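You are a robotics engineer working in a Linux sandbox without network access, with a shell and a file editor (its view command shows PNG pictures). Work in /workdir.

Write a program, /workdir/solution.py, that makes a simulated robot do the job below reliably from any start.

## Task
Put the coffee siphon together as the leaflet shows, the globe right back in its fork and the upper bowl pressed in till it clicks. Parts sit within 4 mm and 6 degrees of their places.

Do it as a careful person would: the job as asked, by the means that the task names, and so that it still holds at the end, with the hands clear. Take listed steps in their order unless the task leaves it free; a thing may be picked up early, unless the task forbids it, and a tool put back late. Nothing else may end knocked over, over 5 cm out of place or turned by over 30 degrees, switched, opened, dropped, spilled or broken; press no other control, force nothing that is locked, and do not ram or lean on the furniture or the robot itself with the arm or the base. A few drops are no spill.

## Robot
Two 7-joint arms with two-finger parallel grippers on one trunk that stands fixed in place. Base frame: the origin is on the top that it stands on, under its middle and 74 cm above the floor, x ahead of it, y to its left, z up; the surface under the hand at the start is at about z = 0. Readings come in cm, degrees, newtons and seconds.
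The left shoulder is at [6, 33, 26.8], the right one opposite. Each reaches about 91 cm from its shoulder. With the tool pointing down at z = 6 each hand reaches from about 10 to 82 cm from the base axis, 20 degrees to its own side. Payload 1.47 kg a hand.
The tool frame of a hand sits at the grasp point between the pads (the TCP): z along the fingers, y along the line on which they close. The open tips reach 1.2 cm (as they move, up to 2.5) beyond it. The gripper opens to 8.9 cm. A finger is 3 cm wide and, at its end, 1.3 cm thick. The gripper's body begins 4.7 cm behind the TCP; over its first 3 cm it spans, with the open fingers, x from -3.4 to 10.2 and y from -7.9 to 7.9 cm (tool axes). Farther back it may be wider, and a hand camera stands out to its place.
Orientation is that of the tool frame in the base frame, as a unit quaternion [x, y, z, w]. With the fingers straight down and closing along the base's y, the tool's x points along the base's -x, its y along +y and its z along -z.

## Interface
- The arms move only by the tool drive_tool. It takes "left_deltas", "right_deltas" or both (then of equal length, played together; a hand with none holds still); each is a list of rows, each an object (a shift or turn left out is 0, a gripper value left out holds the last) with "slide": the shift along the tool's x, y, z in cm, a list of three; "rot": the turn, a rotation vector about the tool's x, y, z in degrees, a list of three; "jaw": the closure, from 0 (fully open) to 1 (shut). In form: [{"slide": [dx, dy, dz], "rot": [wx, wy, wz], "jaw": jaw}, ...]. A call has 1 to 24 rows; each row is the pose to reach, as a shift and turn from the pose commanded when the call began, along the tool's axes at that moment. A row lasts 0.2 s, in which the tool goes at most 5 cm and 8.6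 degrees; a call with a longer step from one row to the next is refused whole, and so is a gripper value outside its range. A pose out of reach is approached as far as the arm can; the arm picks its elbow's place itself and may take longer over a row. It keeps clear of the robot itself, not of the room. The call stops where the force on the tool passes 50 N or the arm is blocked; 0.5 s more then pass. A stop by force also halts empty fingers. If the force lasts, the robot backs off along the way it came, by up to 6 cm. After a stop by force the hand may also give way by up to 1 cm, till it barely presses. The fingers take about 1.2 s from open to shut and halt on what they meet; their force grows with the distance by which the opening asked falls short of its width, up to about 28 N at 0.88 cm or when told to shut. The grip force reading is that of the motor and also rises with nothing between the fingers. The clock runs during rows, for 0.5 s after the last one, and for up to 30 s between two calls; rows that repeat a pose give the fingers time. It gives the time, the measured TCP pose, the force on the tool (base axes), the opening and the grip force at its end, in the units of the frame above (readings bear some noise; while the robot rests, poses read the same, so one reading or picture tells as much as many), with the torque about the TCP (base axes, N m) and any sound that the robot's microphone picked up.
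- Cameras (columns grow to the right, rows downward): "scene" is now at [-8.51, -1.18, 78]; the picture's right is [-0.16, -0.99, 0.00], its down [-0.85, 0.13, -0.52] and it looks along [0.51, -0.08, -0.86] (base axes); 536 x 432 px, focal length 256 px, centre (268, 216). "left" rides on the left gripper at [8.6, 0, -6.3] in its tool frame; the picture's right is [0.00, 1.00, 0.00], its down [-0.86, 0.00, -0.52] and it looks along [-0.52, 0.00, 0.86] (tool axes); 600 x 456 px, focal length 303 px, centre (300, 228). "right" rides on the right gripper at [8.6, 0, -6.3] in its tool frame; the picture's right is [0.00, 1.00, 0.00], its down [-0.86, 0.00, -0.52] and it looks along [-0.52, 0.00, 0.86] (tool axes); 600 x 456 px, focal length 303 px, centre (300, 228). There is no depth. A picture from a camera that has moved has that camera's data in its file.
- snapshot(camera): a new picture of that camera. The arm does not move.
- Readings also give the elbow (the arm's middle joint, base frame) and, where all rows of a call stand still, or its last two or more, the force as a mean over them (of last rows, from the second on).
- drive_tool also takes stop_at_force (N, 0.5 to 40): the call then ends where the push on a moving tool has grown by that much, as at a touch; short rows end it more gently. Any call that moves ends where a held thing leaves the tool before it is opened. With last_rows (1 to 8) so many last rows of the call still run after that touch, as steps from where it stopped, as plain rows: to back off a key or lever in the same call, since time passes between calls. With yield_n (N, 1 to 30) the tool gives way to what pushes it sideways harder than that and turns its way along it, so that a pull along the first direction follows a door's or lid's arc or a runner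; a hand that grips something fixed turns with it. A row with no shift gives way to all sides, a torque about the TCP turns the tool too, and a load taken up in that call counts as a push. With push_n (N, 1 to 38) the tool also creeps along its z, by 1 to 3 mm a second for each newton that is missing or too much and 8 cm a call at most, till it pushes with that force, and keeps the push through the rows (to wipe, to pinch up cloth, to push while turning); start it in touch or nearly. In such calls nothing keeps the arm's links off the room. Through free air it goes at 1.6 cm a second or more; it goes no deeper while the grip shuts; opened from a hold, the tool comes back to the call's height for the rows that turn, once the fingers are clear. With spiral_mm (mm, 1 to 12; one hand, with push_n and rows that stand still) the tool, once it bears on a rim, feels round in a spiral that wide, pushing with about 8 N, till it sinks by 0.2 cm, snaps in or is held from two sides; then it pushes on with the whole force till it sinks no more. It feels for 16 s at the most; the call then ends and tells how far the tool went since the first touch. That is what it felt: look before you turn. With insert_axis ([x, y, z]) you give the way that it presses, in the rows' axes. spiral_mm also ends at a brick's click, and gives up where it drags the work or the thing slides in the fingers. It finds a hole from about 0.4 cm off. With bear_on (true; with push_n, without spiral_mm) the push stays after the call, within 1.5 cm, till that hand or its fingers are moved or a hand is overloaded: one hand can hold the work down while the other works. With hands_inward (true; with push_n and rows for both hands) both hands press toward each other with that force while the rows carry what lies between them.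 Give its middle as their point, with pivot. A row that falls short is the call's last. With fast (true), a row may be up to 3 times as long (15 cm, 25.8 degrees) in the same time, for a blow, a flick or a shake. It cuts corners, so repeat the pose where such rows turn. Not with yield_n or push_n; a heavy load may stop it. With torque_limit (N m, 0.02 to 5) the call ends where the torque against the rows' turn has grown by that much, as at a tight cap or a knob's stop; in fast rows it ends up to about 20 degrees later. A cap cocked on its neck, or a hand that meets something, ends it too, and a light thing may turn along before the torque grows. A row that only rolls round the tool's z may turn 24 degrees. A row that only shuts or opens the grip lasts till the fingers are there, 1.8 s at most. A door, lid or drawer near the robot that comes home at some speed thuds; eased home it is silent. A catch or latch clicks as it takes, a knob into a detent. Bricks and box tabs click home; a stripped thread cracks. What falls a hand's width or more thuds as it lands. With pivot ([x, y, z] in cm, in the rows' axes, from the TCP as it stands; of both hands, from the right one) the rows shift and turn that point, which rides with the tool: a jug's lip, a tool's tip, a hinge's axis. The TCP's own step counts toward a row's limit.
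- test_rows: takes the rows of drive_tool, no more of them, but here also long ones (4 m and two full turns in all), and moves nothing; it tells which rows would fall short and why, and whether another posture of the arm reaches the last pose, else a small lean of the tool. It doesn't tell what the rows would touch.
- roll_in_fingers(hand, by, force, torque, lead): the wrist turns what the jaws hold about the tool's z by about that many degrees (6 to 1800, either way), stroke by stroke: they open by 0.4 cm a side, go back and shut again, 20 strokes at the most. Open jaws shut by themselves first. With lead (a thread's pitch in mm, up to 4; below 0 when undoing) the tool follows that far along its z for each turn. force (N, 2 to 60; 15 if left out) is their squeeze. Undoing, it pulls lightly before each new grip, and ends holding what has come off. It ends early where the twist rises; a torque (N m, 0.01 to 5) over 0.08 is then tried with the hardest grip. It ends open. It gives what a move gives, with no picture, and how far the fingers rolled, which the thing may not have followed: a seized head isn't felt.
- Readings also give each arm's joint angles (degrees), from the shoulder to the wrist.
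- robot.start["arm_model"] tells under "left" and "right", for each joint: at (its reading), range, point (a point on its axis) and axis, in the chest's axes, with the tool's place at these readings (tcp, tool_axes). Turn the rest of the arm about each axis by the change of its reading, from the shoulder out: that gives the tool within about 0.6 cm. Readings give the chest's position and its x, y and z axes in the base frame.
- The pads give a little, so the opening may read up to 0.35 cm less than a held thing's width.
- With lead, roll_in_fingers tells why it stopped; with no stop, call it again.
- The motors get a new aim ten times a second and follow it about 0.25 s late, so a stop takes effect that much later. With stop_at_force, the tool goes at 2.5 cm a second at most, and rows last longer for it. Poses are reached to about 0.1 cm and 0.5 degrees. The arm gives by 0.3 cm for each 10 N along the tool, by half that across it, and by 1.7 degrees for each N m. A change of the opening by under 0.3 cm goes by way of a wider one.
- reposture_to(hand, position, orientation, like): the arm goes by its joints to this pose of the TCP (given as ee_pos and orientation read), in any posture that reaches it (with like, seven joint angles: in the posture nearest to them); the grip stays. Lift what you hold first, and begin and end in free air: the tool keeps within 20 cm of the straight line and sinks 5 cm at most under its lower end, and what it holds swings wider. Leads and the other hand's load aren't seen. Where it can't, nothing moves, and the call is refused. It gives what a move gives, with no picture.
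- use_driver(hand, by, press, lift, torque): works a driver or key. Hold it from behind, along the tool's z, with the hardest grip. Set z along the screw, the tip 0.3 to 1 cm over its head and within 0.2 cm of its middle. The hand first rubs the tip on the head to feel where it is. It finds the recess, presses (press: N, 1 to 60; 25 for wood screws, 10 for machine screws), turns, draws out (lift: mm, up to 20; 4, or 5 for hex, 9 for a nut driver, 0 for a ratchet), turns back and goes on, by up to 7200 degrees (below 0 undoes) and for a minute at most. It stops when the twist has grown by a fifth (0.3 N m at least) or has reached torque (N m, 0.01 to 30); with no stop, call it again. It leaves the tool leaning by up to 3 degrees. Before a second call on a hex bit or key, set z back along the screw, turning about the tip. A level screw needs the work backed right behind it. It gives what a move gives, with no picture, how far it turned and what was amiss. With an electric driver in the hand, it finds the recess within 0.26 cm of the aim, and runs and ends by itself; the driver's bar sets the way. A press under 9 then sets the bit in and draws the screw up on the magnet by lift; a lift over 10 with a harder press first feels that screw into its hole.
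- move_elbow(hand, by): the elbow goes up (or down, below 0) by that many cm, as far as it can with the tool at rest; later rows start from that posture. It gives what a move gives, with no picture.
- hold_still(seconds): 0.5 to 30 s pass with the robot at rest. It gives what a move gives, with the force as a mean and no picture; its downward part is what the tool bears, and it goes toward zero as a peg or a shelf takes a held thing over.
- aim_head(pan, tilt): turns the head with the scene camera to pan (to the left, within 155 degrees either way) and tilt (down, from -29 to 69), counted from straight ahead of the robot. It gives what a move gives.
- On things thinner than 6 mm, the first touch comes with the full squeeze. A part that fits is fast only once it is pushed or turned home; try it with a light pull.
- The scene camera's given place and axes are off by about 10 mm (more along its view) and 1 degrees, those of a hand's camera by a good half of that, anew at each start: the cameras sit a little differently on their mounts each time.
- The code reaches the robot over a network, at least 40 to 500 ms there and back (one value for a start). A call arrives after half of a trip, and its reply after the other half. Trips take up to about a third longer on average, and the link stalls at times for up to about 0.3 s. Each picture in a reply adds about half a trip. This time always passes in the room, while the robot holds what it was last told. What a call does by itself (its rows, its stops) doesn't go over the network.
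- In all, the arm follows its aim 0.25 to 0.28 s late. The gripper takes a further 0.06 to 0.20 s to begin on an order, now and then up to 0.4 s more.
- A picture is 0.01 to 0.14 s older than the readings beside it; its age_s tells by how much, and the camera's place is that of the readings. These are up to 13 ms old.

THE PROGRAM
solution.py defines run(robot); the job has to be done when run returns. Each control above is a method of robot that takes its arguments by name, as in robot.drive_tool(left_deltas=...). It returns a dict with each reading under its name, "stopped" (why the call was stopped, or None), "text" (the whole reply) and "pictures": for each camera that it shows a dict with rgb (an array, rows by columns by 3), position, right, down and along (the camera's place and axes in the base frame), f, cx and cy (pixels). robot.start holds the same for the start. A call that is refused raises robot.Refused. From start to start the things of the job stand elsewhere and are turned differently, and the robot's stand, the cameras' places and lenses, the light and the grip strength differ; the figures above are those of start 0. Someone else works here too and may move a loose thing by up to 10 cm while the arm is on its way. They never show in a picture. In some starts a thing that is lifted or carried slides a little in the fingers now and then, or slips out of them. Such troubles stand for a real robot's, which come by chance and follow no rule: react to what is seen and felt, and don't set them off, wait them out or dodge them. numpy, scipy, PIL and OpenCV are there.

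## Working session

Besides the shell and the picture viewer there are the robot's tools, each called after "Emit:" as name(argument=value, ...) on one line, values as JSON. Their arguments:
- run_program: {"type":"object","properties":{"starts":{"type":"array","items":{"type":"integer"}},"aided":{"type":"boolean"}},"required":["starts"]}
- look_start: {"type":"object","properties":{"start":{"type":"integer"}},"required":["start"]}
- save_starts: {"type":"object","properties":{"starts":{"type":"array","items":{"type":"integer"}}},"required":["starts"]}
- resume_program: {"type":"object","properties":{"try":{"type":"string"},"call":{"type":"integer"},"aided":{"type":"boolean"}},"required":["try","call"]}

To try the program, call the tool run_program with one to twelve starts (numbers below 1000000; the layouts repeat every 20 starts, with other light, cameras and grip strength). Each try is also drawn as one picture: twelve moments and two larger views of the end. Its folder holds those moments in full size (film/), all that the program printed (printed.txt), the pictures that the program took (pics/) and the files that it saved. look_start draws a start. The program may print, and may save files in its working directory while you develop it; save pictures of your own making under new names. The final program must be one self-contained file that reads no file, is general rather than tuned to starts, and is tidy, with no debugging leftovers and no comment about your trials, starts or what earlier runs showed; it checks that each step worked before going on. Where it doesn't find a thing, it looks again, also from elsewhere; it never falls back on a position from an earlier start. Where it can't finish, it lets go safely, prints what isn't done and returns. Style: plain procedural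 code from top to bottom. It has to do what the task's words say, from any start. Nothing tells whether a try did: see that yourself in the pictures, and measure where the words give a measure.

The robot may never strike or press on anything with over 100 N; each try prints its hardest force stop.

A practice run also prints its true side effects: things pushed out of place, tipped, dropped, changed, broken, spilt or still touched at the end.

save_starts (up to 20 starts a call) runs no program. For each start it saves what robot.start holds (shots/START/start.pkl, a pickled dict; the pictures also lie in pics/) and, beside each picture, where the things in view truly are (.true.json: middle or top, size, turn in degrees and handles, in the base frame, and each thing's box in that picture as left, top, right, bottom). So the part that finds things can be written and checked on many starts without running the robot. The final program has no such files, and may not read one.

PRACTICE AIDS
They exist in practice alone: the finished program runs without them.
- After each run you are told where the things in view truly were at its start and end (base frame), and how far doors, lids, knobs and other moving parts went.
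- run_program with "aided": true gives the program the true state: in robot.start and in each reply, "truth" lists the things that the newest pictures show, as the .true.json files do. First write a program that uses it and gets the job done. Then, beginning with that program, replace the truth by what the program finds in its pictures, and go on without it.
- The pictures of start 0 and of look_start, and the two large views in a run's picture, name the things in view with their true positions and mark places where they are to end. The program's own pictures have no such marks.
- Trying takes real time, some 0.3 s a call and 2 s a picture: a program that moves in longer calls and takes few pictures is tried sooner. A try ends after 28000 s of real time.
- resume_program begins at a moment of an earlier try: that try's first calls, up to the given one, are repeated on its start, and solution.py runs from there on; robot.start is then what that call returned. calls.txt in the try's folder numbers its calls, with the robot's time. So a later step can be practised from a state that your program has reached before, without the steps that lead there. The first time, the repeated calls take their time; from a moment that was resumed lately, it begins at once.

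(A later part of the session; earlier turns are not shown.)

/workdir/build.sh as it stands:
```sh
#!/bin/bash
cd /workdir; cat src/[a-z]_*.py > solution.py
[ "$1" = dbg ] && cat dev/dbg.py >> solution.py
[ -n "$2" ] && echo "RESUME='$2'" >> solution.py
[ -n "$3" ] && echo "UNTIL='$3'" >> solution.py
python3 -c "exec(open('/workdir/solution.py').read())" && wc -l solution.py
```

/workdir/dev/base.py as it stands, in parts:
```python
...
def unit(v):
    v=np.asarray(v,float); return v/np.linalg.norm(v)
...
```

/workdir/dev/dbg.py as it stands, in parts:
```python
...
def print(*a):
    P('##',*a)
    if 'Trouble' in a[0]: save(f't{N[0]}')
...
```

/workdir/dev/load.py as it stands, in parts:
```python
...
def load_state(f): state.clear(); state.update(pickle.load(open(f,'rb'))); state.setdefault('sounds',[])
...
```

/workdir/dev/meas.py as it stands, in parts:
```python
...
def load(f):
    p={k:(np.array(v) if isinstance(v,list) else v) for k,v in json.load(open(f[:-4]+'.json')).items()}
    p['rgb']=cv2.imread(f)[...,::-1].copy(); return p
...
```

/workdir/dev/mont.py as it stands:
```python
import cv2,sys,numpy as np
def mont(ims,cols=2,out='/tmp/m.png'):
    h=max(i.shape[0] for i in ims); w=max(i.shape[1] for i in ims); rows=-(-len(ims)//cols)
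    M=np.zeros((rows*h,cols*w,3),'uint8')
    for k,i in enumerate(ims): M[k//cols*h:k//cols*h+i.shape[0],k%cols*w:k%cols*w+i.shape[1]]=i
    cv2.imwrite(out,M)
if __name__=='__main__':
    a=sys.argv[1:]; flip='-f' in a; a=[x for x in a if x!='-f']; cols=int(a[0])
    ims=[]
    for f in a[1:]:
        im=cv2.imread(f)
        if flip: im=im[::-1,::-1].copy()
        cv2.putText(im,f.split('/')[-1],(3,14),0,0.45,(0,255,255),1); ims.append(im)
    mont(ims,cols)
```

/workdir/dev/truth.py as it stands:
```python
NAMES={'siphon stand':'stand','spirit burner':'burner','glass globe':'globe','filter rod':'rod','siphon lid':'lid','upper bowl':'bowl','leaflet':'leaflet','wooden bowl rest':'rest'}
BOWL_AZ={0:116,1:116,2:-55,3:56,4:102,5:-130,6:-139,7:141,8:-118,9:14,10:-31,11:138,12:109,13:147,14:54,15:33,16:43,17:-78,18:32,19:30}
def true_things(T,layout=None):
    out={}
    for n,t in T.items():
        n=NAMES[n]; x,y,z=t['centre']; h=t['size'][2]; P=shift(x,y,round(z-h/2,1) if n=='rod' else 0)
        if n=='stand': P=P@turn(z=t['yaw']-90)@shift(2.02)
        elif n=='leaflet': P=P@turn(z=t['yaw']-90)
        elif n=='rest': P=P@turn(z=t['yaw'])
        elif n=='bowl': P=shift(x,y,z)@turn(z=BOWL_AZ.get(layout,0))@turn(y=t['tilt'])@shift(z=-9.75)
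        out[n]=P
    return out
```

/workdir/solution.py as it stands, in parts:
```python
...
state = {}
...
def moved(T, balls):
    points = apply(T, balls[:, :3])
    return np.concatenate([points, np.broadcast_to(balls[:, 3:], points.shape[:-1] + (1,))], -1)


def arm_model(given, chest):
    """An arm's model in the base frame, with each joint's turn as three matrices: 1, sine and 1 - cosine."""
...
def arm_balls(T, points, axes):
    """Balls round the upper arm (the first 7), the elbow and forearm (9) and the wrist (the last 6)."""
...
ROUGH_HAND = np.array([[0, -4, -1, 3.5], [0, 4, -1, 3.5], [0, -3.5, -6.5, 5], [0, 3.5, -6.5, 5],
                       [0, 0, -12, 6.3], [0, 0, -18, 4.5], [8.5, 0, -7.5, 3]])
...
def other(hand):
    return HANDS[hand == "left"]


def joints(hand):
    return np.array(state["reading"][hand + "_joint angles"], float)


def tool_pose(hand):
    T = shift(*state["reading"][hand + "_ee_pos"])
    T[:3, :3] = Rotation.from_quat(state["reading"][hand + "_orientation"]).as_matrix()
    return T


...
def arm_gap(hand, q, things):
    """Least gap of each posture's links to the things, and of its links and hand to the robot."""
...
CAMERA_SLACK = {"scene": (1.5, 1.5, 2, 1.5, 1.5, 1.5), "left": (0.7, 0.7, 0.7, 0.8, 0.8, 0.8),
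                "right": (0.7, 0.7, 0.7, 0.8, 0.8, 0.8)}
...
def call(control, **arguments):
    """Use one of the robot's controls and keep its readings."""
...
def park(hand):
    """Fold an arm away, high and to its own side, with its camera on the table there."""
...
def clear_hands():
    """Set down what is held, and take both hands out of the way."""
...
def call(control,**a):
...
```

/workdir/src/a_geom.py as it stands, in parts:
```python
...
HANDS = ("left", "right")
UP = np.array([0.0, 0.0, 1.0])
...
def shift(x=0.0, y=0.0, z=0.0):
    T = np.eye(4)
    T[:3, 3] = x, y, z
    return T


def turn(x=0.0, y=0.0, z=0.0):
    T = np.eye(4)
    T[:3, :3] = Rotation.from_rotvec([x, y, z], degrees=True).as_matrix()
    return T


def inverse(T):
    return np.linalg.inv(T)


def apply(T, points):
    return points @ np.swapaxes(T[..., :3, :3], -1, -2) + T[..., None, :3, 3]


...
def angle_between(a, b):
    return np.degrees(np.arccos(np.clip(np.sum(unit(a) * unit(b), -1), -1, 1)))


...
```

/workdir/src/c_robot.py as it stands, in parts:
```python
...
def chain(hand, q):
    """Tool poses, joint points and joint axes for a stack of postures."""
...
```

```bash
cd /workdir && cat > dev/t_post.py <<'E'
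exec(open('/workdir/dev/load.py').read())
import re,os
for d in sorted(glob.glob('runs/020_*')):
    load_state(sorted(glob.glob(d+'/state_*.pkl'))[0])
    for l in open(d+'/printed.txt'):
        m=re.search(r'(POSTURE off|REFUSED) (\w+) \[(.*?)\] \[(.*?)\]',l)
        if m:
            h=m[2]; a,b=(np.array(x.split(),float) for x in m.groups()[2:])
            Ta,pa,_=chain(h,a); Tb,pb,_=chain(h,b)
            s=1 if h=='left' else -1
            print(d[-2:],m[1][:3],h[0],a.astype(int),b.astype(int),'elb',(pa[0,3]*[1,s,1]).round().astype(int),(pb[0,3]*[1,s,1]).round().astype(int),'wr',(pb[0,4]*[1,s,1]).round().astype(int))
E
python3 dev/t_post.py
```

```text
45 POS l [  17   -3   28  128   44   64 -112] [  31   -2   15  128   43   64 -111] elb [ 8 30 56] [ 9 30 56] wr [31  7 42]
45 REF l [  69    9   14  117  -56   61 -102] [ 75  19   6 120 -61  53 -91] elb [ 8 24 55] [ 9 19 53] wr [13 -9 32]
45 REF l [  69    9   14  117  -56   61 -102] [ 75  14   7 118 -58  57 -97] elb [ 8 24 55] [ 9 21 54] wr [12 -9 37]
45 REF l [  69    9   14  117  -56   61 -102] [  75   11    7  118  -56   58 -100] elb [ 8 24 55] [ 8 22 55] wr [12 -9 39]
45 POS l [ 76   0   4 135 -68  31 -11] [ 87   0  -8 135 -68  31 -11] elb [ 7 28 56] [ 7 28 56] wr [13 -1 37]
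45 POS l [  45    2  -12  116   18   94 -130] [  63    3  -29  116   19   94 -131] elb [11 29 56] [11 29 56] wr [39 10 46]
45 POS l [ 21   0  -5 111  12  80 -76] [ 49   0 -33 111  12  80 -76] elb [11 32 56] [11 32 56] wr [44 22 51]
45 POS l [  71   -2  -31  106   79   63 -100] [  85   -2  -45  106   79   63 -100] elb [10 31 56] [10 31 56] wr [37  8 55]
45 POS l [  69    3  -30  116   88   63 -114] [  83    4  -45  116   89   64 -115] elb [11 28 56] [10 28 56] wr [37  7 46]
45 POS r [-152  -25   37   30 -122  -54  128] [-32 -30   1  91 -74  30   9] elb [15 32 55] [-3 28 55] wr [20 41 78]
45 REF l [  26  -31   38  135   -1   33 -157] [  69  -65   -2  165   58  -26 -162] elb [-6 35 54] [-3 56 44] wr [11 23 46]
45 POS l [ 34 -61 -15 166 -54 -25 -66] [  69  -65   -2  165   58  -26 -162] elb [-12  47  45] [-3 56 44] wr [11 23 46]
46 POS l [   6   -1  -29   88   19  111 -137] [  -8    0  -14   88   19  112 -137] elb [10 35 56] [11 35 56] wr [42 48 65]
46 POS l [ 11   1  21 154  92  63 168] [ -9   1  41 154  92  62 168] elb [11 30 56] [11 30 56] wr [29 19 28]
46 REF l [ -5   9 -14  84  66 153  78] [ -5   8   7 142 103 108 137] elb [15 35 55] [15 33 55] wr [39 32 29]
46 REF l [ -5   9 -14  84  66 153  78] [ -4   8  -4 113  85 130 107] elb [15 35 55] [15 34 55] wr [48 39 44]
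46 REF l [  54  -59   12  160  106  -34 -159] [  45  -65   50  162  102  -23 -118] elb [-8 51 46] [-15  48  42] wr [-2 15 40]
46 REF l [  52  -60   30  161  102  -31 -138] [  45  -65   50  162  102  -23 -118] elb [-10  50  45] [-15  48  42] wr [-2 15 40]
46 REF l [  49  -62   40  162  101  -28 -127] [  45  -65   50  162  102  -23 -118] elb [-12  49  44] [-15  48  42] wr [-2 15 40]
46 REF l [  49  -62   40  162  101  -28 -127] [  46  -64   45  162  103  -24 -123] elb [-12  49  44] [-14  48  43] wr [ 0 16 41]
46 POS l [  50  -26  -50  113 -120   -4   91] [  71  -47  -58  121 -108   17   62] elb [ 3 43 55] [ 4 53 49] wr [37 43 54]
47 POS l [   1   -1  -24   90   20  110 -137] [ -12   -1  -11   91   20  110 -137] elb [10 35 56] [10 35 56] wr [42 48 64]
47 POS r [ 91 -89  -8 148 -27  94  26] [124 -92  -6 144 -40 112  49] elb [ 7 62 33] [23 57 31] wr [13 37 58]
47 POS r [  65  -62  -16  136  -40   87 -168] [ 121  -81  -21  131  -63  128 -140] elb [-3 55 45] [22 56 36] wr [21 33 62]
47 POS r [ 44  -2  19 139  -1  58  99] [ 60  -2   3 138  -2  59  99] elb [ 8 29 56] [ 8 29 56] wr [21  3 37]
47 POS r [ 47  -1  30 140 -22  59 143] [ 74  -1   4 140 -22  59 143] elb [ 7 28 56] [ 7 28 56] wr [13  1 35]
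47 POS l [ 94 -79  -5 159 -45  58 -27] [124 -83 -11 156 -63  81 -12] elb [ 8 61 38] [23 56 35] wr [ 9 29 53]
47 POS l [153 -42  23 139 -55 121  62] [105 -71  44 143 -36  88  35] elb [19 42 52] [ 9 60 40] wr [-16  38  51]
47 REF l [153 -42  23 139 -55 121  62] [ 134 -105   17  154  -30  106   18] elb [19 42 52] [25 55 24] wr [ 6 45 51]
47 POS l [157 -68  24 145 -46 122  54] [120 -88  31 149 -33  97  27] elb [29 45 42] [18 60 32] wr [-6 43 52]
47 REF l [157 -68  24 145 -46 122  54] [ 134 -105   17  154  -30  106   18] elb [29 45 42] [25 55 24] wr [ 6 45 51]
47 POS l [157 -82  23 148 -41 120  46] [127 -97  24 151 -31 101  23] elb [31 46 36] [22 58 28] wr [ 0 45 52]
47 POS l [159 -96  20 152 -36 119  38] [ 134 -105   17  154  -30  106   18] elb [33 45 29] [25 55 24] wr [ 6 45 51]
47 POS l [ 86 -53 -31 130 103  28 -92] [110 -66 -35 128  95   6 -99] elb [ 7 54 48] [17 55 43] wr [26 26 60]
47 POS l [ 35 -52 -21 138  89  64 -39] [ 133  -89  -20  118  119  -43 -110] elb [-9 46 49] [27 53 32] wr [29 38 64]
47 POS l [ 125  -99  -41  105  170  -79 -155] [ 156 -112   -5  109  144  -91 -121] elb [26 55 26] [33 44 21] wr [43 46 54]
47 REF l [ 72 -58  46 157 147 -22 -12] [118 -85  44 161 134 -56  -9] elb [-5 54 45] [16 60 33] wr [-10  39  44]
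47 REF l [ 99 -68  45 160 136 -42  -5] [118 -85  44 161 134 -56  -9] elb [ 6 59 41] [16 60 33] wr [-10  39  44]
47 REF l [108 -77  45 160 136 -49  -9] [118 -85  44 161 134 -56  -9] elb [11 61 37] [16 60 33] wr [-10  39  44]
47 REF l [108 -77  45 160 136 -49  -9] [112 -82  45 160 136 -52 -10] elb [11 61 37] [13 61 35] wr [-11  37  44]
47 REF l [  20  -42    0  137 -117  -47  -28] [  52  -68  -47  142 -137  -33  -53] elb [-9 38 52] [-7 56 41] wr [26 46 50]
47 REF l [  34  -54  -23  140 -126  -41  -42] [  52  -68  -47  142 -137  -33  -53] elb [-10  46  48] [-7 56 41] wr [26 46 50]
47 POS l [ 62 -77 -67 169  75  24  77] [  84  -95  -93  148 -158  -18  -78] elb [-3 60 35] [ 8 63 24] wr [35 40 25]
47 POS l [ 41 -52 -39 148  77  46 105] [  88  -74  -65  124 -165  -28  -38] elb [-7 49 48] [10 61 37] wr [40 46 47]
47 POS l [ -6 -32 -34 127 -73 -38 -27] [  44  -67  -47  126 -108    7  -22] elb [-6 35 54] [-10  54  42] wr [22 56 56]
48 POS l [   6   -4  -25   89   19  114 -133] [  -6   -4  -13   89   20  114 -134] elb [ 9 35 56] [ 9 34 56] wr [41 46 67]
50 POS r [  72  -71    9  152  -47   79 -110] [  46  -78   18  154  -28   64 -127] elb [-3 57 41] [-14  52  38] wr [ 2 25 52]
50 POS l [  5   1  13  89 -22  97   1] [ 25   1  -7  89 -22  97   1] elb [12 31 56] [11 31 56] wr [44 21 64]
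51 POS l [ -34  -58   17  126 -156  -65  -61] [  63  -76   -3  147  -46   90 -167] elb [-12  19  47] [-6 57 39] wr [ 9 31 57]
52 POS l [ -46   -3   38  136   79  136 -104] [ -60   -3   52  136   80  137 -104] elb [10 33 56] [10 32 56] wr [40 37 38]
52 POS l [ -91    3    6   87   37  127 -133] [-103    4   19   87   37  126 -132] elb [ 6 40 56] [ 6 40 56] wr [ 9 74 63]
52 POS l [ -57   -3   29  108   62   99 -115] [ -42   -2   15  108   61   99 -115] elb [10 34 56] [10 35 56] wr [41 51 54]
53 POS l [   5   -1  -27   89   19  111 -137] [ -10   -1  -13   89   19  111 -137] elb [10 35 56] [10 35 56] wr [42 48 65]
53 POS l [  61   -1   12  132 -100   37   83] [  90   -1  -16  132 -100   37   83] elb [ 7 28 56] [ 7 28 56] wr [16 -1 40]
53 POS l [ 63  -3 -10 126   4  57 114] [ 76  -3 -23 126   2  57 115] elb [ 8 30 56] [ 9 30 56] wr [28  4 44]
53 POS r [-46 -58 -14 137 -33  19   6] [-26 -63 -22 134 -61  32  25] elb [-10  18  47] [-16  24  44] wr [ 5 47 61]
53 POS r [ 38 -69   7 146  76 -67 -93] [-19 -85 -15 149 -94   0  79] elb [-14  48  42] [-22  25  34] wr [ 2 40 56]
53 POS r [  12  -76  -41  166 -147  -40   97] [  24  -84  -37  163 -164  -35  122] elb [-20  42  38] [-19  48  34] wr [14 44 45]
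53 POS l [ 53  33  13  33  -8 114  47] [ 55  42  14  15 -11 122  47] elb [17 16 49] [18 13 45] wr [32 -7 70]
53 POS l [12 -3 -4 83 -6 96 61] [-3 -3 11 84 -6 96 60] elb [10 33 56] [10 32 56] wr [42 28 69]
54 POS l [ 18   1  30 131   5  33 136] [ 31   1  17 131   5  33 136] elb [10 29 56] [10 29 56] wr [30  6 39]
54 POS l [ -34  -52   -8  122 -144  -80   98] [ 70 -93  -3 140 -41  93   7] elb [-11  22  49] [-4 61 31] wr [ 4 43 60]
54 POS l [  80  -19    9  124  103  -82 -159] [ 48 -55  19 143 -60  57  -2] elb [ 4 37 56] [-9 48 48] wr [ 6 17 55]
54 POS l [   9    0    7  149   72   86 -124] [  23    1   -7  149   72   86 -124] elb [11 32 56] [12 31 56] wr [34 25 30]
54 POS l [  77  -43  -57  106 -144   -6   39] [  85  -57  -58  115 -111    7   -6] elb [ 6 51 50] [ 8 56 45] wr [39 43 56]
54 POS l [ 105  -77  -81  125 -151  -30   17] [ 108  -84  -74  124 -171  -28   37] elb [18 59 34] [20 59 31] wr [45 36 39]
54 POS r [ 39 -86   5 161 -19  72 -24] [  8 -92  16 161  10  70 -52] elb [-17  51  34] [-23  36  31] wr [ 5 27 50]
55 POS l [  -6  -27  -10  135 -147  -67  -86] [  90 -112  -34  152  -51   99 -171] elb [-3 33 55] [ 9 62 20] wr [22 44 47]
55 REF r [ 78  -3 -34 110 106 -25 -62] [ 55   4 -28 116  47  12 -67] elb [ 9 31 56] [12 29 56] wr [42 14 46]
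55 REF r [ 78  -3 -34 110 106 -25 -62] [ 69   1 -33 113  76  -7 -63] elb [ 9 31 56] [10 29 56] wr [38  9 49]
55 POS l [ 24  -2 -20 116 -64  -5  30] [ 39  -2 -34 116 -64  -4  30] elb [10 33 56] [10 33 56] wr [45 30 49]
63 POS l [ -12  -49   13  129 -102   25   95] [  12  -46    3  130 -107   41   90] elb [-12  28  50] [-11  36  51] wr [21 28 62]
63 REF r [ 58  21 -52 100 -98 -16 124] [ 55  -8 -35 112 -54  39 120] elb [17 24 53] [ 9 35 56] wr [41 22 55]
63 REF r [ 58  21 -52 100 -98 -16 124] [ 55   6 -42 107 -75  12 120] elb [17 24 53] [13 29 56] wr [47 22 50]
```

```bash
cd /workdir && cat > dev/t_post2.py <<'E'
exec(open('/workdir/dev/load.py').read())
S=set()
for d in sorted(glob.glob('runs/020_*')):
    load_state(sorted(glob.glob(d+'/state_*.pkl'))[0])
    L=pickle.load(open(d+'/log.pkl','rb'))
    for l in L:
        for h in HANDS:
            q=np.array(l['reading'][h+'_joint angles']); s=1 if h=='left' else -1
            T,p,_=chain(h,q)
            key=(d[-2:],h[0],tuple(q.round().astype(int)//4))
            if key in S: continue
            S.add(key)
            if p[0,3,2]<45 or q[3]>155 or q[5]<0: print(d[-2:],h[0],q.round().astype(int),(p[0,3]*[1,s,1]).round().astype(int),(p[0,4]*[1,s,1]).round().astype(int))
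    del L
print(len(S))
E
python3 dev/t_post2.py | awk 'NR%2==0' | head -120
```

```text
46 r [  9 -41  23 155  16  65  -8] [-10  33  52] [22 20 44]
46 r [ 16 -45  30 156  22  67   2] [-12  35  51] [17 16 44]
46 l [  22   50   22   51   47  127 -128] [29 22 42] [58  2 44]
46 l [ 116  -62  -80  137 -150  -33   34] [22 54 41] [39 23 37]
47 r [137 -10  20 159 -25  80 -83] [ 5 35 57] [-17  24  31]
47 r [ 45 -68  31 163  29  82 -34] [-14  49  42] [ 4 19 44]
47 r [ -26  -25   26  117 -126  -66   92] [ 0 27 55] [35 28 60]
47 l [-16 -51  29 155  64 114 118] [-13  25  49] [22 24 46]
47 l [ 72 -58  46 157 147 -22 -12] [-5 54 45] [-9 19 42]
47 l [  47  -54    8  154 -118  -43    3] [-9 48 48] [13 20 50]
48 r [ -43  -13   17  102 -143  -78  134] [ 6 31 57] [37 46 64]
48 l [ -32  -12    9  102 -146  -76  136] [ 5 32 57] [37 45 64]
48 r [   0  -13  -17  101 -153  -73  143] [ 4 35 57] [37 45 65]
48 r [ -6  56  26  35  17 131  -6] [33 33 39] [67 31 48]
48 l [ 21  -2  -3 137 -92 -66 -13] [10 32 56] [38 23 38]
49 r [ -41  -13   15  103 -143  -77  134] [ 6 31 56] [37 46 64]
49 l [   4  -35  -30  124 -154  -66  133] [-7 37 53] [24 51 59]
49 l [21 45  4 82 40 79 52] [29 24 44] [58 11 30]
50 l [ 8 60 19 66 31 76 59] [33 27 37] [63 14 25]
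50 l [11 67 19 52 27 85 59] [34 26 34] [65 12 25]
50 l [11 74 18 39 26 92 60] [35 26 30] [68 15 25]
51 l [  1  47  -4  86  45 106 145] [31 33 43] [61 35 25]
51 l [ -51    8   27  155 -104  -72  -66] [13 38 55] [30 44 25]
51 r [  82  -26    0  156 -105   64   94] [ 5 41 55] [ 9 10 39]
52 l [29 48 19 87 36 66 54] [27 20 43] [47 -4 26]
52 l [27 50 18 83 35 70 53] [28 20 42] [50 -2 26]
53 l [ 87 -21 -32 157 157  31 100] [ 8 39 56] [20 14 35]
53 r [  12  -76  -41  166 -147  -40   98] [-20  42  38] [15 45 42]
53 r [ -18  -32  -29  159   58  101 -156] [-6 32 54] [19 50 38]
55 l [   3   -9    6  105 -138  -68   84] [ 6 32 57] [41 27 61]
55 r [  5 -42  11 157   8  64  23] [-10  33  52] [24 27 44]
55 r [102  -6  -6 154 155 -28  86] [ 6 31 57] [ 3  6 32]
55 l [ 48   4 -25 130 -88 -64 -12] [12 29 56] [40 18 38]
63 r [  54   47  -59   93 -136  -66  119] [23 17 45] [57 20 36]
725
```

```bash
cd /workdir && cat > dev/x_post.py <<'E'

import pickle
def run(robot):
    start = robot.start
    state.update(robot=robot, reading=start,
                 arms={hand: arm_model(start["arm_model"][hand], np.array(start["chest position"])) for hand in HANDS},
                 errors={camera: np.zeros(6) for camera in CAMERA_SLACK}, things={}, table=[], done=[], held=None,
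                 booked={}, sounds=[], plans=0, troubles=0)
    state["aim"] = {hand: tool_pose(hand) for hand in HANDS}
    clear_hands()
    rng=np.random.default_rng(int(abs(start['left_ee_pos'][0])*100)); D=[]
    def ok(h,q,z):
        T,p,a=chain(h,q); b=np.concatenate([arm_balls(T,p,a)[:,7:],moved(T,ROUGH_HAND)],1)
        low=(b[...,2]-b[...,3]); 
        return (arm_gap(h,q,{})>2)&(low[:,4:].min(1)>z)&(low[:,:4].min(1)>29)
    for h in HANDS:
        for k in range(220):
            q0=joints(h); low,high=state['arms'][h]['limits']
            for t in range(400):
                g=np.clip(q0+rng.uniform(-1,1,7)*rng.choice([25,55]),low,high)
                T=chain(h,g)[0][0]
                if T[2,2]>0.2 or T[0,3]<-10 or T[2,3]>62: continue
                if ok(h,g[None],35).all() and ok(h,np.linspace(q0,g,12),30)[3:].all(): break
            else:
                try: park(h)
                except Trouble: pass
                continue
            try:
                r=call("reposture_to", hand=h, position=T[:3, 3].tolist(), like=g.tolist(),orientation=Rotation.from_matrix(T[:3, :3]).as_quat().tolist()); res=r['stopped']
            except Trouble as e: res=str(e)
            D.append((h,q0,g,joints(h),res,joints(other(h))))
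            state['aim'][h]=tool_pose(h)
        try: park(h)
        except Trouble: pass
    pickle.dump((state['arms'],D),open('post.pkl','wb')); print(len(D))
E
cat src/[a-z]_*.py dev/x_post.py > solution.py
```

```text
(no output)
```

Emit:
run_program(starts=[0,1,2,3])

```text
start 0: the program ran to its end; ended at 697 s after 451 calls; force stops 0; side effects: none; picture: runs/021_start0/film.png
truly, at the start (base frame, cm): siphon stand middle [36.4, -17.7, 8.9], turned 53.0 degrees; spirit burner middle [44.7, -6.9, 2.3], turned 21.0 degrees; glass globe middle [55.6, -23.6, 5.6], turned 129.0 degrees; filter rod middle [24.0, 10.1, 12.1], turned 128.0 degrees; siphon lid middle [46.2, 5.3, 1.6], turned 172.0 degrees; upper bowl middle [24.9, -5.0, 2.8], turned -155.0 degrees; leaflet middle [39.5, -48.3, 13.3], turned 133.0 degrees; wooden bowl rest middle [26.8, 6.5, 5.2], turned 128.0 degrees
truly, at the end (base frame, cm): siphon stand middle [36.4, -17.7, 8.9], turned 53.0 degrees; spirit burner middle [44.7, -6.9, 2.3], turned 21.0 degrees; glass globe middle [55.6, -23.6, 5.6], turned 129.0 degrees; filter rod middle [24.0, 10.1, 12.1], turned 128.0 degrees; siphon lid middle [46.2, 5.3, 1.6], turned 172.0 degrees; upper bowl middle [24.9, -5.0, 2.8], turned -155.0 degrees; leaflet middle [39.5, -48.3, 13.3], turned 133.0 degrees
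440

start 1: the program ran to its end; ended at 674 s after 450 calls; force stops 0; side effects: none; picture: runs/021_start1/film.png
truly, at the start (base frame, cm): siphon stand middle [38.5, -21.5, 8.9], turned 65.0 degrees; spirit burner middle [67.1, -32.1, 2.3], turned 18.0 degrees; glass globe middle [55.8, -39.0, 5.6], turned 57.0 degrees; filter rod middle [20.5, 0.2, 12.1], turned 133.0 degrees; siphon lid middle [60.0, -12.9, 1.6], turned -176.0 degrees; upper bowl middle [33.1, -4.4, 2.5], turned -154.0 degrees; leaflet middle [46.2, -59.2, 13.3], turned 133.0 degrees; wooden bowl rest middle [23.6, -3.1, 5.2], turned 133.0 degrees
truly, at the end (base frame, cm): siphon stand middle [38.5, -21.5, 8.9], turned 65.0 degrees; spirit burner middle [67.1, -32.1, 2.3], turned 18.0 degrees; glass globe middle [55.8, -39.0, 5.6], turned 57.0 degrees; filter rod middle [20.5, 0.2, 12.1], turned 133.0 degrees; siphon lid middle [60.0, -12.9, 1.6], turned -176.0 degrees; upper bowl middle [33.1, -4.4, 2.5], turned -154.0 degrees; leaflet middle [46.2, -59.2, 13.3], turned 133.0 degrees
440

start 2: the program ran to its end; ended at 902 s after 451 calls; force stops 0; side effects: none; picture: runs/021_start2/film.png
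truly, at the start (base frame, cm): siphon stand middle [33.3, -14.4, 8.9], turned 122.0 degrees; spirit burner middle [62.9, -15.2, 2.3], turned -23.0 degrees; glass globe middle [58.3, -31.6, 5.6], turned -59.0 degrees; filter rod middle [32.7, 17.6, 12.1], turned 100.0 degrees; siphon lid middle [16.7, 10.0, 1.6], turned 85.0 degrees; upper bowl middle [56.8, -2.8, 2.5], turned 35.0 degrees; leaflet middle [44.4, -52.3, 13.3], turned 137.0 degrees; wooden bowl rest middle [33.5, 13.2, 5.2], turned 100.0 degrees
truly, at the end (base frame, cm): siphon stand middle [33.3, -14.4, 8.9], turned 122.0 degrees; spirit burner middle [62.9, -15.2, 2.3], turned -23.0 degrees; glass globe middle [58.3, -31.6, 5.6], turned -59.0 degrees; filter rod middle [32.7, 17.6, 12.1], turned 100.0 degrees; siphon lid middle [16.7, 10.0, 1.6], turned 85.0 degrees; upper bowl middle [56.8, -2.8, 2.5], turned 35.0 degrees; leaflet middle [44.4, -52.3, 13.3], turned 137.0 degrees
440

start 3: the program ran to its end; ended at 882 s after 451 calls; force stops 0; side effects: none; picture: runs/021_start3/film.png
truly, at the start (base frame, cm): siphon stand middle [35.9, -24.0, 8.9], turned -144.0 degrees; spirit burner middle [37.9, -3.2, 2.3], turned -56.0 degrees; glass globe middle [53.1, -31.2, 5.6], turned -174.0 degrees; filter rod middle [23.8, 13.8, 12.1], turned 123.0 degrees; siphon lid middle [49.6, -18.5, 1.6], turned 59.0 degrees; upper bowl middle [33.6, -0.8, 2.5], turned -34.0 degrees; leaflet middle [39.1, -55.4, 13.3], turned 133.0 degrees; wooden bowl rest middle [26.2, 10.1, 5.2], turned 123.0 degrees
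truly, at the end (base frame, cm): siphon stand middle [35.9, -24.0, 8.9], turned -144.0 degrees; spirit burner middle [37.9, -3.2, 2.3], turned -56.0 degrees; glass globe middle [53.1, -31.2, 5.6], turned -174.0 degrees; filter rod middle [23.8, 13.8, 12.1], turned 123.0 degrees; siphon lid middle [49.6, -18.5, 1.6], turned 59.0 degrees; upper bowl middle [33.6, -0.8, 2.5], turned -34.0 degrees; leaflet middle [39.1, -55.4, 13.3], turned 133.0 degrees
440
```

```bash
cd /workdir && ./build.sh >/dev/null; cat > dev/t_post3.py <<'E'
exec(open('/workdir/dev/load.py').read())
R=[]
for d in sorted(glob.glob('runs/021_*')):
    arms,D=pickle.load(open(d+'/post.pkl','rb')); state.update(arms=arms,booked={})
    for h,q0,g,q,res,qo in D:
        s=1 if h=='left' else -1
        Tg,pg,ag=chain(h,g); Tq,pq,aq=chain(h,q)
        dev=np.linalg.norm(arm_balls(Tg,pg,ag)[0,:,:3]-arm_balls(Tq,pq,aq)[0,:,:3],axis=1).max()
        R.append((h,q0,g,q,res,dev,pg[0,3]*[1,s,1],pg[0,4]*[1,s,1],Tg[0,:3,3]*[1,s,1],pq[0,3]*[1,s,1]))
print(len(R),'refused',sum(bool(r[4]) for r in R),'off',sum(not r[4] and r[5]>3 for r in R))
G=np.array([r[2] for r in R]); ref=np.array([bool(r[4]) for r in R]); off=np.array([not r[4] and r[5]>3 for r in R])
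def hist(name,v,edges):
    print(name,' '.join(f"{a}:{((v>=a)&(v<b)).sum()}/{(ref&(v>=a)&(v<b)).sum()}/{(off&(v>=a)&(v<b)).sum()}" for a,b in zip(edges,edges[1:])))
for j in range(7): hist(f'J{j+1}',G[:,j],list(range(-180,181,20)))
E_=np.array([r[6] for r in R]); W=np.array([r[7] for r in R])
hist('elbz',E_[:,2],list(range(30,60,3))); hist('elbx',E_[:,0],list(range(-25,40,5)));hist('wz',W[:,2],list(range(30,95,5)));hist('wx',W[:,0],list(range(-30,70,10)))
hist('wr-sh',np.linalg.norm(W-[6,33,26.8],axis=1),list(range(15,75,5)))
hist('wr-sh xy',np.linalg.norm((W-[6,33,26.8])[:,:2],axis=1),list(range(0,75,5)))
if len(sys.argv)>1:
  for r in R:
    if r[4] or r[5]>3: print('REF' if r[4] else 'off',r[0][0],r[1].round().astype(int),r[2].round().astype(int),'' if r[4] else r[3].round().astype(int),r[6].round().astype(int),r[7].round().astype(int),r[8].round().astype(int))
E
python3 dev/t_post3.py
```

```text
1760 refused 45 off 105
J1 -180:2/0/0 -160:20/1/1 -140:46/1/2 -120:74/3/4 -100:89/1/4 -80:140/1/5 -60:207/2/13 -40:233/2/13 -20:232/11/10 0:221/9/14 20:179/7/10 40:121/2/12 60:81/3/8 80:69/0/5 100:30/0/4 120:12/2/0 140:4/0/0 160:0/0/0
J2 -180:0/0/0 -160:0/0/0 -140:0/0/0 -120:0/0/0 -100:0/0/0 -80:85/6/33 -60:265/9/27 -40:322/2/4 -20:324/2/2 0:335/2/1 20:279/5/8 40:134/18/20 60:16/1/10 80:0/0/0 100:0/0/0 120:0/0/0 140:0/0/0 160:0/0/0
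J3 -180:13/0/3 -160:18/0/2 -140:39/1/2 -120:56/3/4 -100:70/3/4 -80:152/3/8 -60:192/6/21 -40:215/7/18 -20:239/9/10 0:221/1/8 20:164/4/8 40:147/2/8 60:103/1/3 80:65/2/3 100:34/2/1 120:22/1/1 140:8/0/0 160:2/0/1
J4 -180:0/0/0 -160:0/0/0 -140:0/0/0 -120:0/0/0 -100:0/0/0 -80:0/0/0 -60:0/0/0 -40:0/0/0 -20:0/0/0 0:43/5/20 20:92/8/1 40:195/10/3 60:345/5/11 80:442/5/25 100:392/4/25 120:176/4/14 140:64/3/6 160:11/1/0
J5 -180:15/0/3 -160:27/0/2 -140:33/0/3 -120:20/0/0 -100:46/2/4 -80:87/6/5 -60:133/7/5 -40:179/4/7 -20:224/2/21 0:211/4/10 20:210/3/21 40:177/5/6 60:126/7/5 80:86/1/5 100:64/2/2 120:57/2/2 140:28/0/3 160:37/0/1
J6 -180:0/0/0 -160:0/0/0 -140:0/0/0 -120:0/0/0 -100:95/1/10 -80:51/1/3 -60:56/0/3 -40:67/0/5 -20:82/2/3 0:71/1/1 20:76/3/3 40:84/2/3 60:118/1/4 80:175/6/11 100:223/4/20 120:304/11/17 140:304/12/19 160:54/1/3
J7 -180:88/3/6 -160:93/2/4 -140:109/1/7 -120:103/1/5 -100:111/3/7 -80:100/7/4 -60:104/5/7 -40:99/0/9 -20:118/1/4 0:93/6/4 20:95/3/3 40:83/2/5 60:99/3/5 80:112/1/7 100:129/2/11 120:95/3/11 140:64/0/2 160:65/2/4
elbz 30:0/0/0 33:0/0/0 36:16/2/8 39:51/10/19 42:98/11/29 45:154/11/25 48:273/4/17 51:382/2/3 54:786/5/4
elbx -25:7/2/1 -20:44/3/17 -15:98/1/17 -10:116/4/4 -5:161/0/5 0:230/0/6 5:329/4/7 10:309/6/9 15:211/3/8 20:141/4/12 25:88/8/12 30:26/10/7
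wz 30:0/0/0 35:1/0/0 40:26/0/2 45:96/3/3 50:209/11/14 55:283/12/18 60:316/11/18 65:296/2/21 70:262/5/21 75:180/1/7 80:78/0/1 85:13/0/0
wx -30:16/1/3 -20:60/1/13 -10:95/3/11 0:145/1/6 10:280/7/14 20:352/5/14 30:355/7/19 40:285/4/11 50:144/6/13
wr-sh 15:0/0/0 20:12/1/0 25:27/2/3 30:44/1/3 35:87/3/6 40:151/2/16 45:266/2/15 50:352/6/21 55:381/3/14 60:440/25/27 65:0/0/0
wr-sh xy 0:8/0/1 5:37/1/3 10:72/2/7 15:108/5/8 20:127/2/11 25:180/0/10 30:259/3/12 35:350/2/17 40:248/5/8 45:191/4/8 50:129/6/14 55:49/14/6 60:2/1/0 65:0/0/0
```

```bash
cd /workdir && cat >> dev/t_post3.py <<'E'
S=np.array([6,33,26.8]); u=unit(W-S); e=E_-S; e=e-u*(e*u).sum(1)[:,None]; up=UP-u*u[:,2:]; sw=angle_between(e,up)
hist('swivel',sw,list(range(0,181,10)))
top=S[2]+(u*((E_-S)*u).sum(1)[:,None])[:,2]+np.linalg.norm(e,axis=1)*unit(up)[:,2]
hist('below top',top-E_[:,2],list(range(0,22,1)))
m=G[:,3]>25
hist('below top J4>25',np.where(m,top-E_[:,2],-1),list(range(0,22,1)))
for r,a,b in zip(R,sw,top-E_[:,2]):
    if (r[4] or r[5]>3) and b<3 and r[2][3]>25: print('REF' if r[4] else 'off',r[0][0],r[1].round().astype(int),r[2].round().astype(int),'' if r[4] else r[3].round().astype(int),r[6].round().astype(int),r[7].round().astype(int),r[8].round().astype(int),int(a),round(b,1))
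E
python3 dev/t_post3.py | tail -n +15 | cut -c1-260
```

```text
swivel 0:520/4/1 10:304/3/2 20:244/6/3 30:191/3/5 40:120/5/5 50:94/7/8 60:58/4/11 70:49/3/9 80:35/0/12 90:33/2/9 100:16/2/5 110:16/0/3 120:10/1/5 130:15/1/7 140:12/1/5 150:14/0/7 160:14/2/3 170:15/1/5
below top 0:1014/17/6 1:224/6/3 2:136/6/12 3:99/4/15 4:53/1/2 5:59/3/4 6:40/0/8 7:29/3/3 8:22/0/10 9:16/2/5 10:19/2/8 11:14/0/4 12:11/0/10 13:5/0/3 14:3/0/1 15:9/0/7 16:3/1/1 17:1/0/0 18:3/0/3 19:0/0/0 20:0/0/0
below top J4>25 0:992/12/6 1:216/5/2 2:120/4/6 3:82/2/2 4:53/1/2 5:59/3/4 6:40/0/8 7:29/3/3 8:22/0/10 9:16/2/5 10:19/2/8 11:14/0/4 12:11/0/10 13:5/0/3 14:3/0/1 15:9/0/7 16:3/1/1 17:1/0/0 18:3/0/3 19:0/0/0 20:0/0/0
off l [-73  -7  -3 100 -98 -79  -4] [ -77  -55    2  109 -133  -74  -34] [ 36 -46   5 110 124 -81  62] [ 1 12 48] [ 8 35 74] [28 40 59] 39 0.3
REF l [-80  -4 111  66 -34  88  83] [-107  -52  106   45  -26  105   76]  [18 11 44] [43 -9 58] [57 12 53] 60 2.7
off l [ 32 -12 -81  84  92 -90  35] [ 64 -25 -68 105  92 -91  46] [ 52 -15 -65 104 100 -82  45] [ 6 45 54] [40 48 59] [31 70 49] 30 2.3
off l [ 14  30  42  18 128 -89  96] [-37  50  53  28 108 -36 127] [-33  27  -3  78 -52  -7 -30] [28 44 43] [56 56 60] [74 71 49] 46 0.4
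REF r [ -20   23  -41   50  -22  120 -102] [  -3   54  -52   45  -74  145 -114]  [31 39 42] [61 55 50] [37 60 57] 42 1.5
REF r [ 44  33 -69  67 110 125   9] [ 35  40 -48  68 128 124  21]  [26 24 47] [61 26 50] [58  1 55] 31 1.7
REF r [ 40   3 -72  76  74 154  52] [ 63 -16 -82  93  66 159  65]  [ 7 42 55] [39 55 62] [25 34 60] 21 1.0
REF r [-65  18 -40  32 -14 143  86] [-50  34 -57  31 -38 150  88]  [15 50 50] [23 74 74] [ 4 66 59] 42 0.4
REF l [  5  42 -41  25 -50 147 -91] [ 16  54 -63  47 -71 139 -83]  [31 31 42] [64 40 53] [42 51 61] 51 2.3
REF l [ -1  46  -9  26 -28  91  38] [ 16  48 -20  36 -51  89  54]  [31 28 43] [63 24 55] [74 46 46] 16 0.1
REF r [-106  -22   48   86   73  131  -94] [-130  -22   39  105   96  151  -79]  [13 29 55] [14 63 65] [33 46 61] 22 1.0
off r [ 121  -20 -105   42  112  -94   90] [ 117  -39 -102   55   94  -40  132] [-64  15  30  89 -47  -2 -52] [19 48 49] [49 55 66] [66 72 56] 52 2.7
off r [-35  -2  -8 108  58 -20  -4] [ 17  37 -54  63  90  21 -40] [-12  27  -2  68  47   4 -25] [26 31 49] [58 44 57] [81 55 57] 33 1.6
off r [-50 -21  91  96 137 -91  61] [-40 -16  96 120 116 -91  46] [-40 -23  91 119 121 -85  41] [ 3 23 55] [24 -2 44] [36 21 45] 17 1.0
REF r [  14  -35  -38   69  -33  136 -132] [  32  -38  -14  100  -75  153 -162]  [-5 41 53] [21 35 75] [13 54 60] 29 0.8
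off r [  95  -20 -111   50   -6  106 -170] [  68  -14 -104   71   -9   61 -171] [ 14  17 -81  70  38  68 166] [ 8 43 55] [31 64 71] [49 77 59] 20 0.6
REF l [-108  -34  131   57    0  148 -106] [-102  -43  127   59  -46  154  -73]  [15 12 46] [ 40 -11  54] [35 14 50] 37 1.8
REF r [  1  -3  20  84 -69 114  18] [ -3  -5  44  98 -87  90  19]  [ 7 29 56] [33  6 61] [55 20 61] 5 0.1
off r [  8 -29  12  96 -39  97 108] [ 11 -38  29 117 -43  73  98] [ 38 -32  15 116 -56  84 107] [-9 33 53] [16 12 64] [40 17 56] 34 2.1
REF r [ -6  19  29  58  54 117 -37] [ 26  46  27  26  56 100   3]  [27 20 44] [52  4 62] [ 41 -19  58] 23 0.1
REF r [-25  -6  27 102 -81  20  61] [ 10  40  59  48 -52  43 101]  [26 25 48] [49  3 63] [ 67 -15  59] 42 1.5
REF r [-33  24  59  62  16  72 170] [ -3  59  62  45  23  22 171]  [33 30 40] [64 15 47] [83 -2 49] 53 2.3
REF r [ 58 -40 -18  87  33 153   5] [ 78   0 -40  93  78 159   1]  [10 29 56] [37  8 62] [11  9 60] 0 0.0
off r [ -75  -56    1  132 -131  -76  -53] [-30 -60  17 148 -83 -65 -43] [  27  -55   -6  145 -112  -22  -32] [-13  20  46] [19 30 54] [32  8 51] 35 2.3
off l [  39   32 -150  115   46  127  -76] [  84   64 -171  151  100   85  -56] [-39 -39 -32 138 -99 -55 104] [ 9  9 44] [ 9 43 54] [33 53 55] 22 0.8
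REF l [ -20  -39  -62  113  -44   18 -148] [  29  -48  -11  150  -55   30 -171]  [-10  43  50] [23 30 50] [46 24 41] 13 0.5
REF l [ 14  24  -4  60 138 -26 -54] [ 18  45 -26  46 119  -5 -43]  [29 28 44] [63 26 53] [87 36 52] 20 0.4
off l [  16    4   31   82  126  -21 -136] [   3   25   -8   65   99  -24 -135] [ -8  14 -15  79 -97   6  61] [23 33 51] [57 35 59] [75 54 58] 3 0.0
off l [-66 -12 -12 102  45  36  19] [-57 -45  26 147  16  -7 -11] [-57 -44  17 146 -28  -7  26] [-1 17 51] [26 39 50] [45 56 54] 27 2.1
off l [   3  -29  -58  109 -166  -92  152] [  28  -28  -83   61 -171  -91  171] [  28  -21  -97   62 -158  -93  162] [-3 44 53] [ 2 71 75] [17 67 55] 49 2.3
off l [  40  -18 -125   64 -139  -62  119] [  73    9  -97   80 -171  -91  167] [  63   24 -108   82 -154  -95  150] [12 31 56] [42 42 70] [39 41 44] 13 0.3
REF r [-50 -41 -19 137  91  33  68] [ -9 -77 -13 165  58  -8 121]  [-21  30  38] [12 39 47] [32 54 51] 35 2.0
REF r [ 15  13  -7  68 -67 133   4] [  6   7 -25  93 -90 137  -8]  [14 34 55] [47 46 58] [28 63 61] 3 0.0
REF r [-11   9 -44  69 -60 135  12] [ 13  23 -38  73 -68 150  37]  [22 33 52] [54 44 59] [31 55 57] 16 0.5
REF r [ 17 -50  15  91  27 153   9] [-19 -55 -16 146  72 135  13]  [-14  27  48] [15 45 54] [15 20 53] 28 1.6
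```

```bash
cd /workdir && cat > dev/ev2.py <<'E'
exec(open('/workdir/dev/load.py').read())
for d in sys.argv[1:]:
    L=pickle.load(open(d+'/log.pkl','rb')); last=None; out=''; S=None
    for k,l in enumerate(L):
        tr=l['truth']
        if 'stand' not in tr or 'globe' not in tr: continue
        s=tr['stand']; F=shift(*s['centre'][:2])@turn(z=s['yaw']-90)@shift(2.0)
        dd=apply(inverse(F),np.array([tr['globe']['centre']]))[0]-[0,0,12.5]
        if np.linalg.norm(dd)>2: continue
        o=f"({dd[0]:+.2f},{dd[1]:+.2f})"
        if o!=last: out+=f" {k}:{len(l['done'])}{l['held'][1][0] if l['held'] else '-'}{o}"
        last=o
    print(d[-3:],out)
E
python3 dev/ev2.py runs/020_*; grep -h -A1 -E "insert .* w(1\.2|4\.9[0-9] .* z19)" runs/020_*/printed.txt | cut -c1-200 | grep -v '^--' | head -60
```

```text
t45  36:1g(+0.05,+0.11) 38:1-(-0.02,-0.11) 65:4-(-0.02,+0.03)
t46  23:1g(+0.05,+0.00) 25:1-(-0.02,+0.07) 34:2-(+0.12,+0.07)
t47  23:1g(-0.10,-0.03) 25:1-(+0.10,-0.03) 47:2-(+0.20,-0.02) 56:3-(+0.40,-0.02) 72:4-(+0.40,+0.08)
t48  55:1g(-0.16,-0.08) 57:1-(-0.13,+0.02) 75:3-(+0.04,-0.13)
t49 
t50  26:1g(-0.02,+0.03) 28:1-(+0.19,-0.03) 47:2-(+0.26,-0.10) 56:3-(+0.40,+0.04) 65:4-(+0.33,-0.03)
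t51  26:1g(+0.01,+0.02) 28:1-(-0.03,-0.07) 37:2-(+0.06,-0.11) 49:3-(+0.15,-0.16) 58:4-(+0.19,-0.07)
t52  23:1g(+0.11,+0.02) 25:1-(-0.03,-0.02) 43:3-(+0.11,+0.02)
t53  23:1g(-0.08,+0.00) 25:1-(+0.10,+0.10) 46:2-(+0.11,-0.13) 55:3-(+0.15,+0.01)
t54  23:1g(+0.05,-0.07) 25:1-(-0.09,+0.07) 41:2-(-0.02,+0.14) 50:3-(-0.02,+0.00)
t55  33:1g(-0.02,-0.07) 35:1-(-0.02,+0.07) 55:3-(+0.12,-0.07)
t63  23:1g(+0.08,-0.03) 25:1-(-0.06,-0.05) 41:2-(+0.02,-0.11) 50:3-(-0.00,+0.03)
[329 t570 p56]   insert True w1.25 g25.1 F[-0.1, 0.7, 0.3] M[0.0, 0.0, 0.02] z29.71 off [ 0.09  0.04 -1.16  0.16 -0.09]
[335 t578 p58]   in_place rod True 2 rod:0.74/113 [ 0.21 -0.05 -0.01] 1.4 err[ 0.08 -0.09 -0.13] tilt 1.4/0
[251 t390 p43]   insert True w1.22 g27.9 F[-0.1, -0.1, -0.5] M[-0.03, 0.05, 0.0] z29.9 off [-0.06 -0.04 -1.    0.15  0.22]
[257 t397 p45]   in_place rod True 2 rod:0.59/118 [0.1  0.01 0.08] 0.4 err[ 0.05  0.09 -0.03] tilt 0.4/0
[146 t225 p25]   insert True w4.92 g20.5 F[-0.4, 0.0, 0.7] M[0.02, -0.02, 0.0] z19.19 off [-0.02 -0.03  0.02 -0.06  0.  ]
[152 t232 p27]   in_place globe True 2 globe:0.70/228 [0.15 0.02 0.01] 0.7 err[0.15 0.1  0.07] tilt 0.7/0
[323 t505 p56]   insert True w1.25 g20.8 F[-0.2, 0.1, 0.0] M[0.01, 0.02, 0.04] z29.86 off [-0.1  -0.03 -1.12 -0.    0.11]
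[329 t512 p58]   in_place rod True 2 rod:0.50/116 [ 0.11 -0.1  -0.06] 0.6 err[ 0.13 -0.04 -0.09] tilt 0.6/0
[294 t513 p57]   insert True w4.97 g25.8 F[1.5, -3.5, 0.0] M[-0.04, -0.03, 0.01] z19.05 off [ 0.04  0.02 -0.    0.1  -0.19]
[300 t522 p59]   in_place globe True 2 globe:0.66/267 [ 0.03  0.03 -0.04] 0.6 err[-0.06 -0.01  0.01] tilt 0.6/0
[400 t698 p75]   insert True w1.22 g26.9 F[-0.4, 1.0, -0.4] M[0.0, 0.01, 0.02] z29.71 off [ 0.11 -0.03 -1.15 -0.16 -0.25]
[406 t706 p77]   in_place rod True 2 rod:0.59/115 [-0.1  -0.17 -0.19] 0.2 err[-0.05  0.14 -0.33] tilt 0.2/0
[160 t255 p28]   insert True w4.91 g28.0 F[0.1, 0.0, 0.7] M[0.0, -0.03, -0.01] z19.04 off [ 0.1   0.03  0.01  0.13 -0.03]
[166 t262 p30]   in_place globe True 2 globe:0.67/248 [-0.01  0.13 -0.06] 0.9 err[-0.02  0.14 -0.03] tilt 0.9/0
[345 t530 p56]   insert True w1.24 g28.0 F[-1.2, 0.1, -0.1] M[0.02, 0.02, -0.01] z29.82 off [-0.08  0.12 -1.08  0.38 -0.1 ]
[351 t538 p58]   in_place rod True 2 rod:0.62/116 [-0.06 -0.14 -0.17] 0.2 err[-0.02 -0.05 -0.28] tilt 0.2/0
[284 t426 p49]   insert True w1.22 g22.8 F[-0.2, 0.4, -0.1] M[0.08, 0.0, -0.01] z29.46 off [ 0.14 -0.01 -1.2  -0.1   0.03]
[290 t433 p51]   in_place rod True 2 rod:0.62/120 [-0.03 -0.04  0.03] 2.0 err[-0.06 -0.03 -0.32] tilt 2.0/0
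[130 t236 p25]   insert True w4.97 g23.6 F[0.4, 0.5, -0.5] M[-0.05, -0.02, 0.01] z19.09 off [ 0.07  0.02  0.04 -0.09 -0.14]
[136 t245 p27]   in_place globe True 2 globe:0.68/247 [-0.02 -0.11  0.03] 0.3 err[-0.06 -0.07  0.08] tilt 0.3/0
[230 t417 p43]   insert True w1.28 g23.8 F[-0.9, 0.1, -1.1] M[-0.03, 0.02, 0.0] z29.82 off [ 0.04 -0.08 -1.14  0.09 -0.13]
[236 t426 p45]   in_place rod True 2 rod:0.63/125 [-0.2   0.18  0.06] 0.5 err[-0.11  0.02  0.  ] tilt 0.5/0
[134 t201 p25]   insert True w4.95 g24.7 F[-0.2, -0.6, -0.7] M[-0.02, 0.02, -0.01] z19.1 off [ 0.03 -0.03  0.09 -0.15 -0.09]
[140 t208 p27]   in_place globe True 2 globe:0.76/263 [ 0.   -0.15 -0.01] 0.5 err[-0.05 -0.13  0.02] tilt 0.5/0
[296 t451 p55]   insert True w1.28 g25.0 F[0.4, 0.0, -0.3] M[0.0, -0.02, -0.01] z29.64 off [-0.05  0.06 -1.12  0.32  0.19]
[302 t458 p57]   in_place rod True 2 rod:0.65/117 [ 0.05 -0.11 -0.07] 2.4 err[-0.07 -0.27 -0.31] tilt 2.4/0
[180 t277 p35]   insert True w4.98 g27.7 F[-0.4, -0.3, -0.6] M[-0.03, -0.01, 0.01] z19.15 off [ 0.07 -0.02 -0.03  0.09 -0.01]
[186 t284 p37]   in_place globe True 2 globe:0.68/230 [ 0.18 -0.   -0.02] 0.7 err[0.12 0.12 0.04] tilt 0.7/0
[286 t495 p50]   insert True w1.27 g24.7 F[-0.9, -1.1, -0.8] M[-0.08, 0.08, 0.01] z29.72 off [ 0.    0.1  -1.12  0.3   0.25]
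[292 t503 p52]   in_place rod True 2 rod:0.68/129 [ 0.12 -0.11  0.12] 0.2 err[ 0.04 -0.13 -0.05] tilt 0.2/0
```

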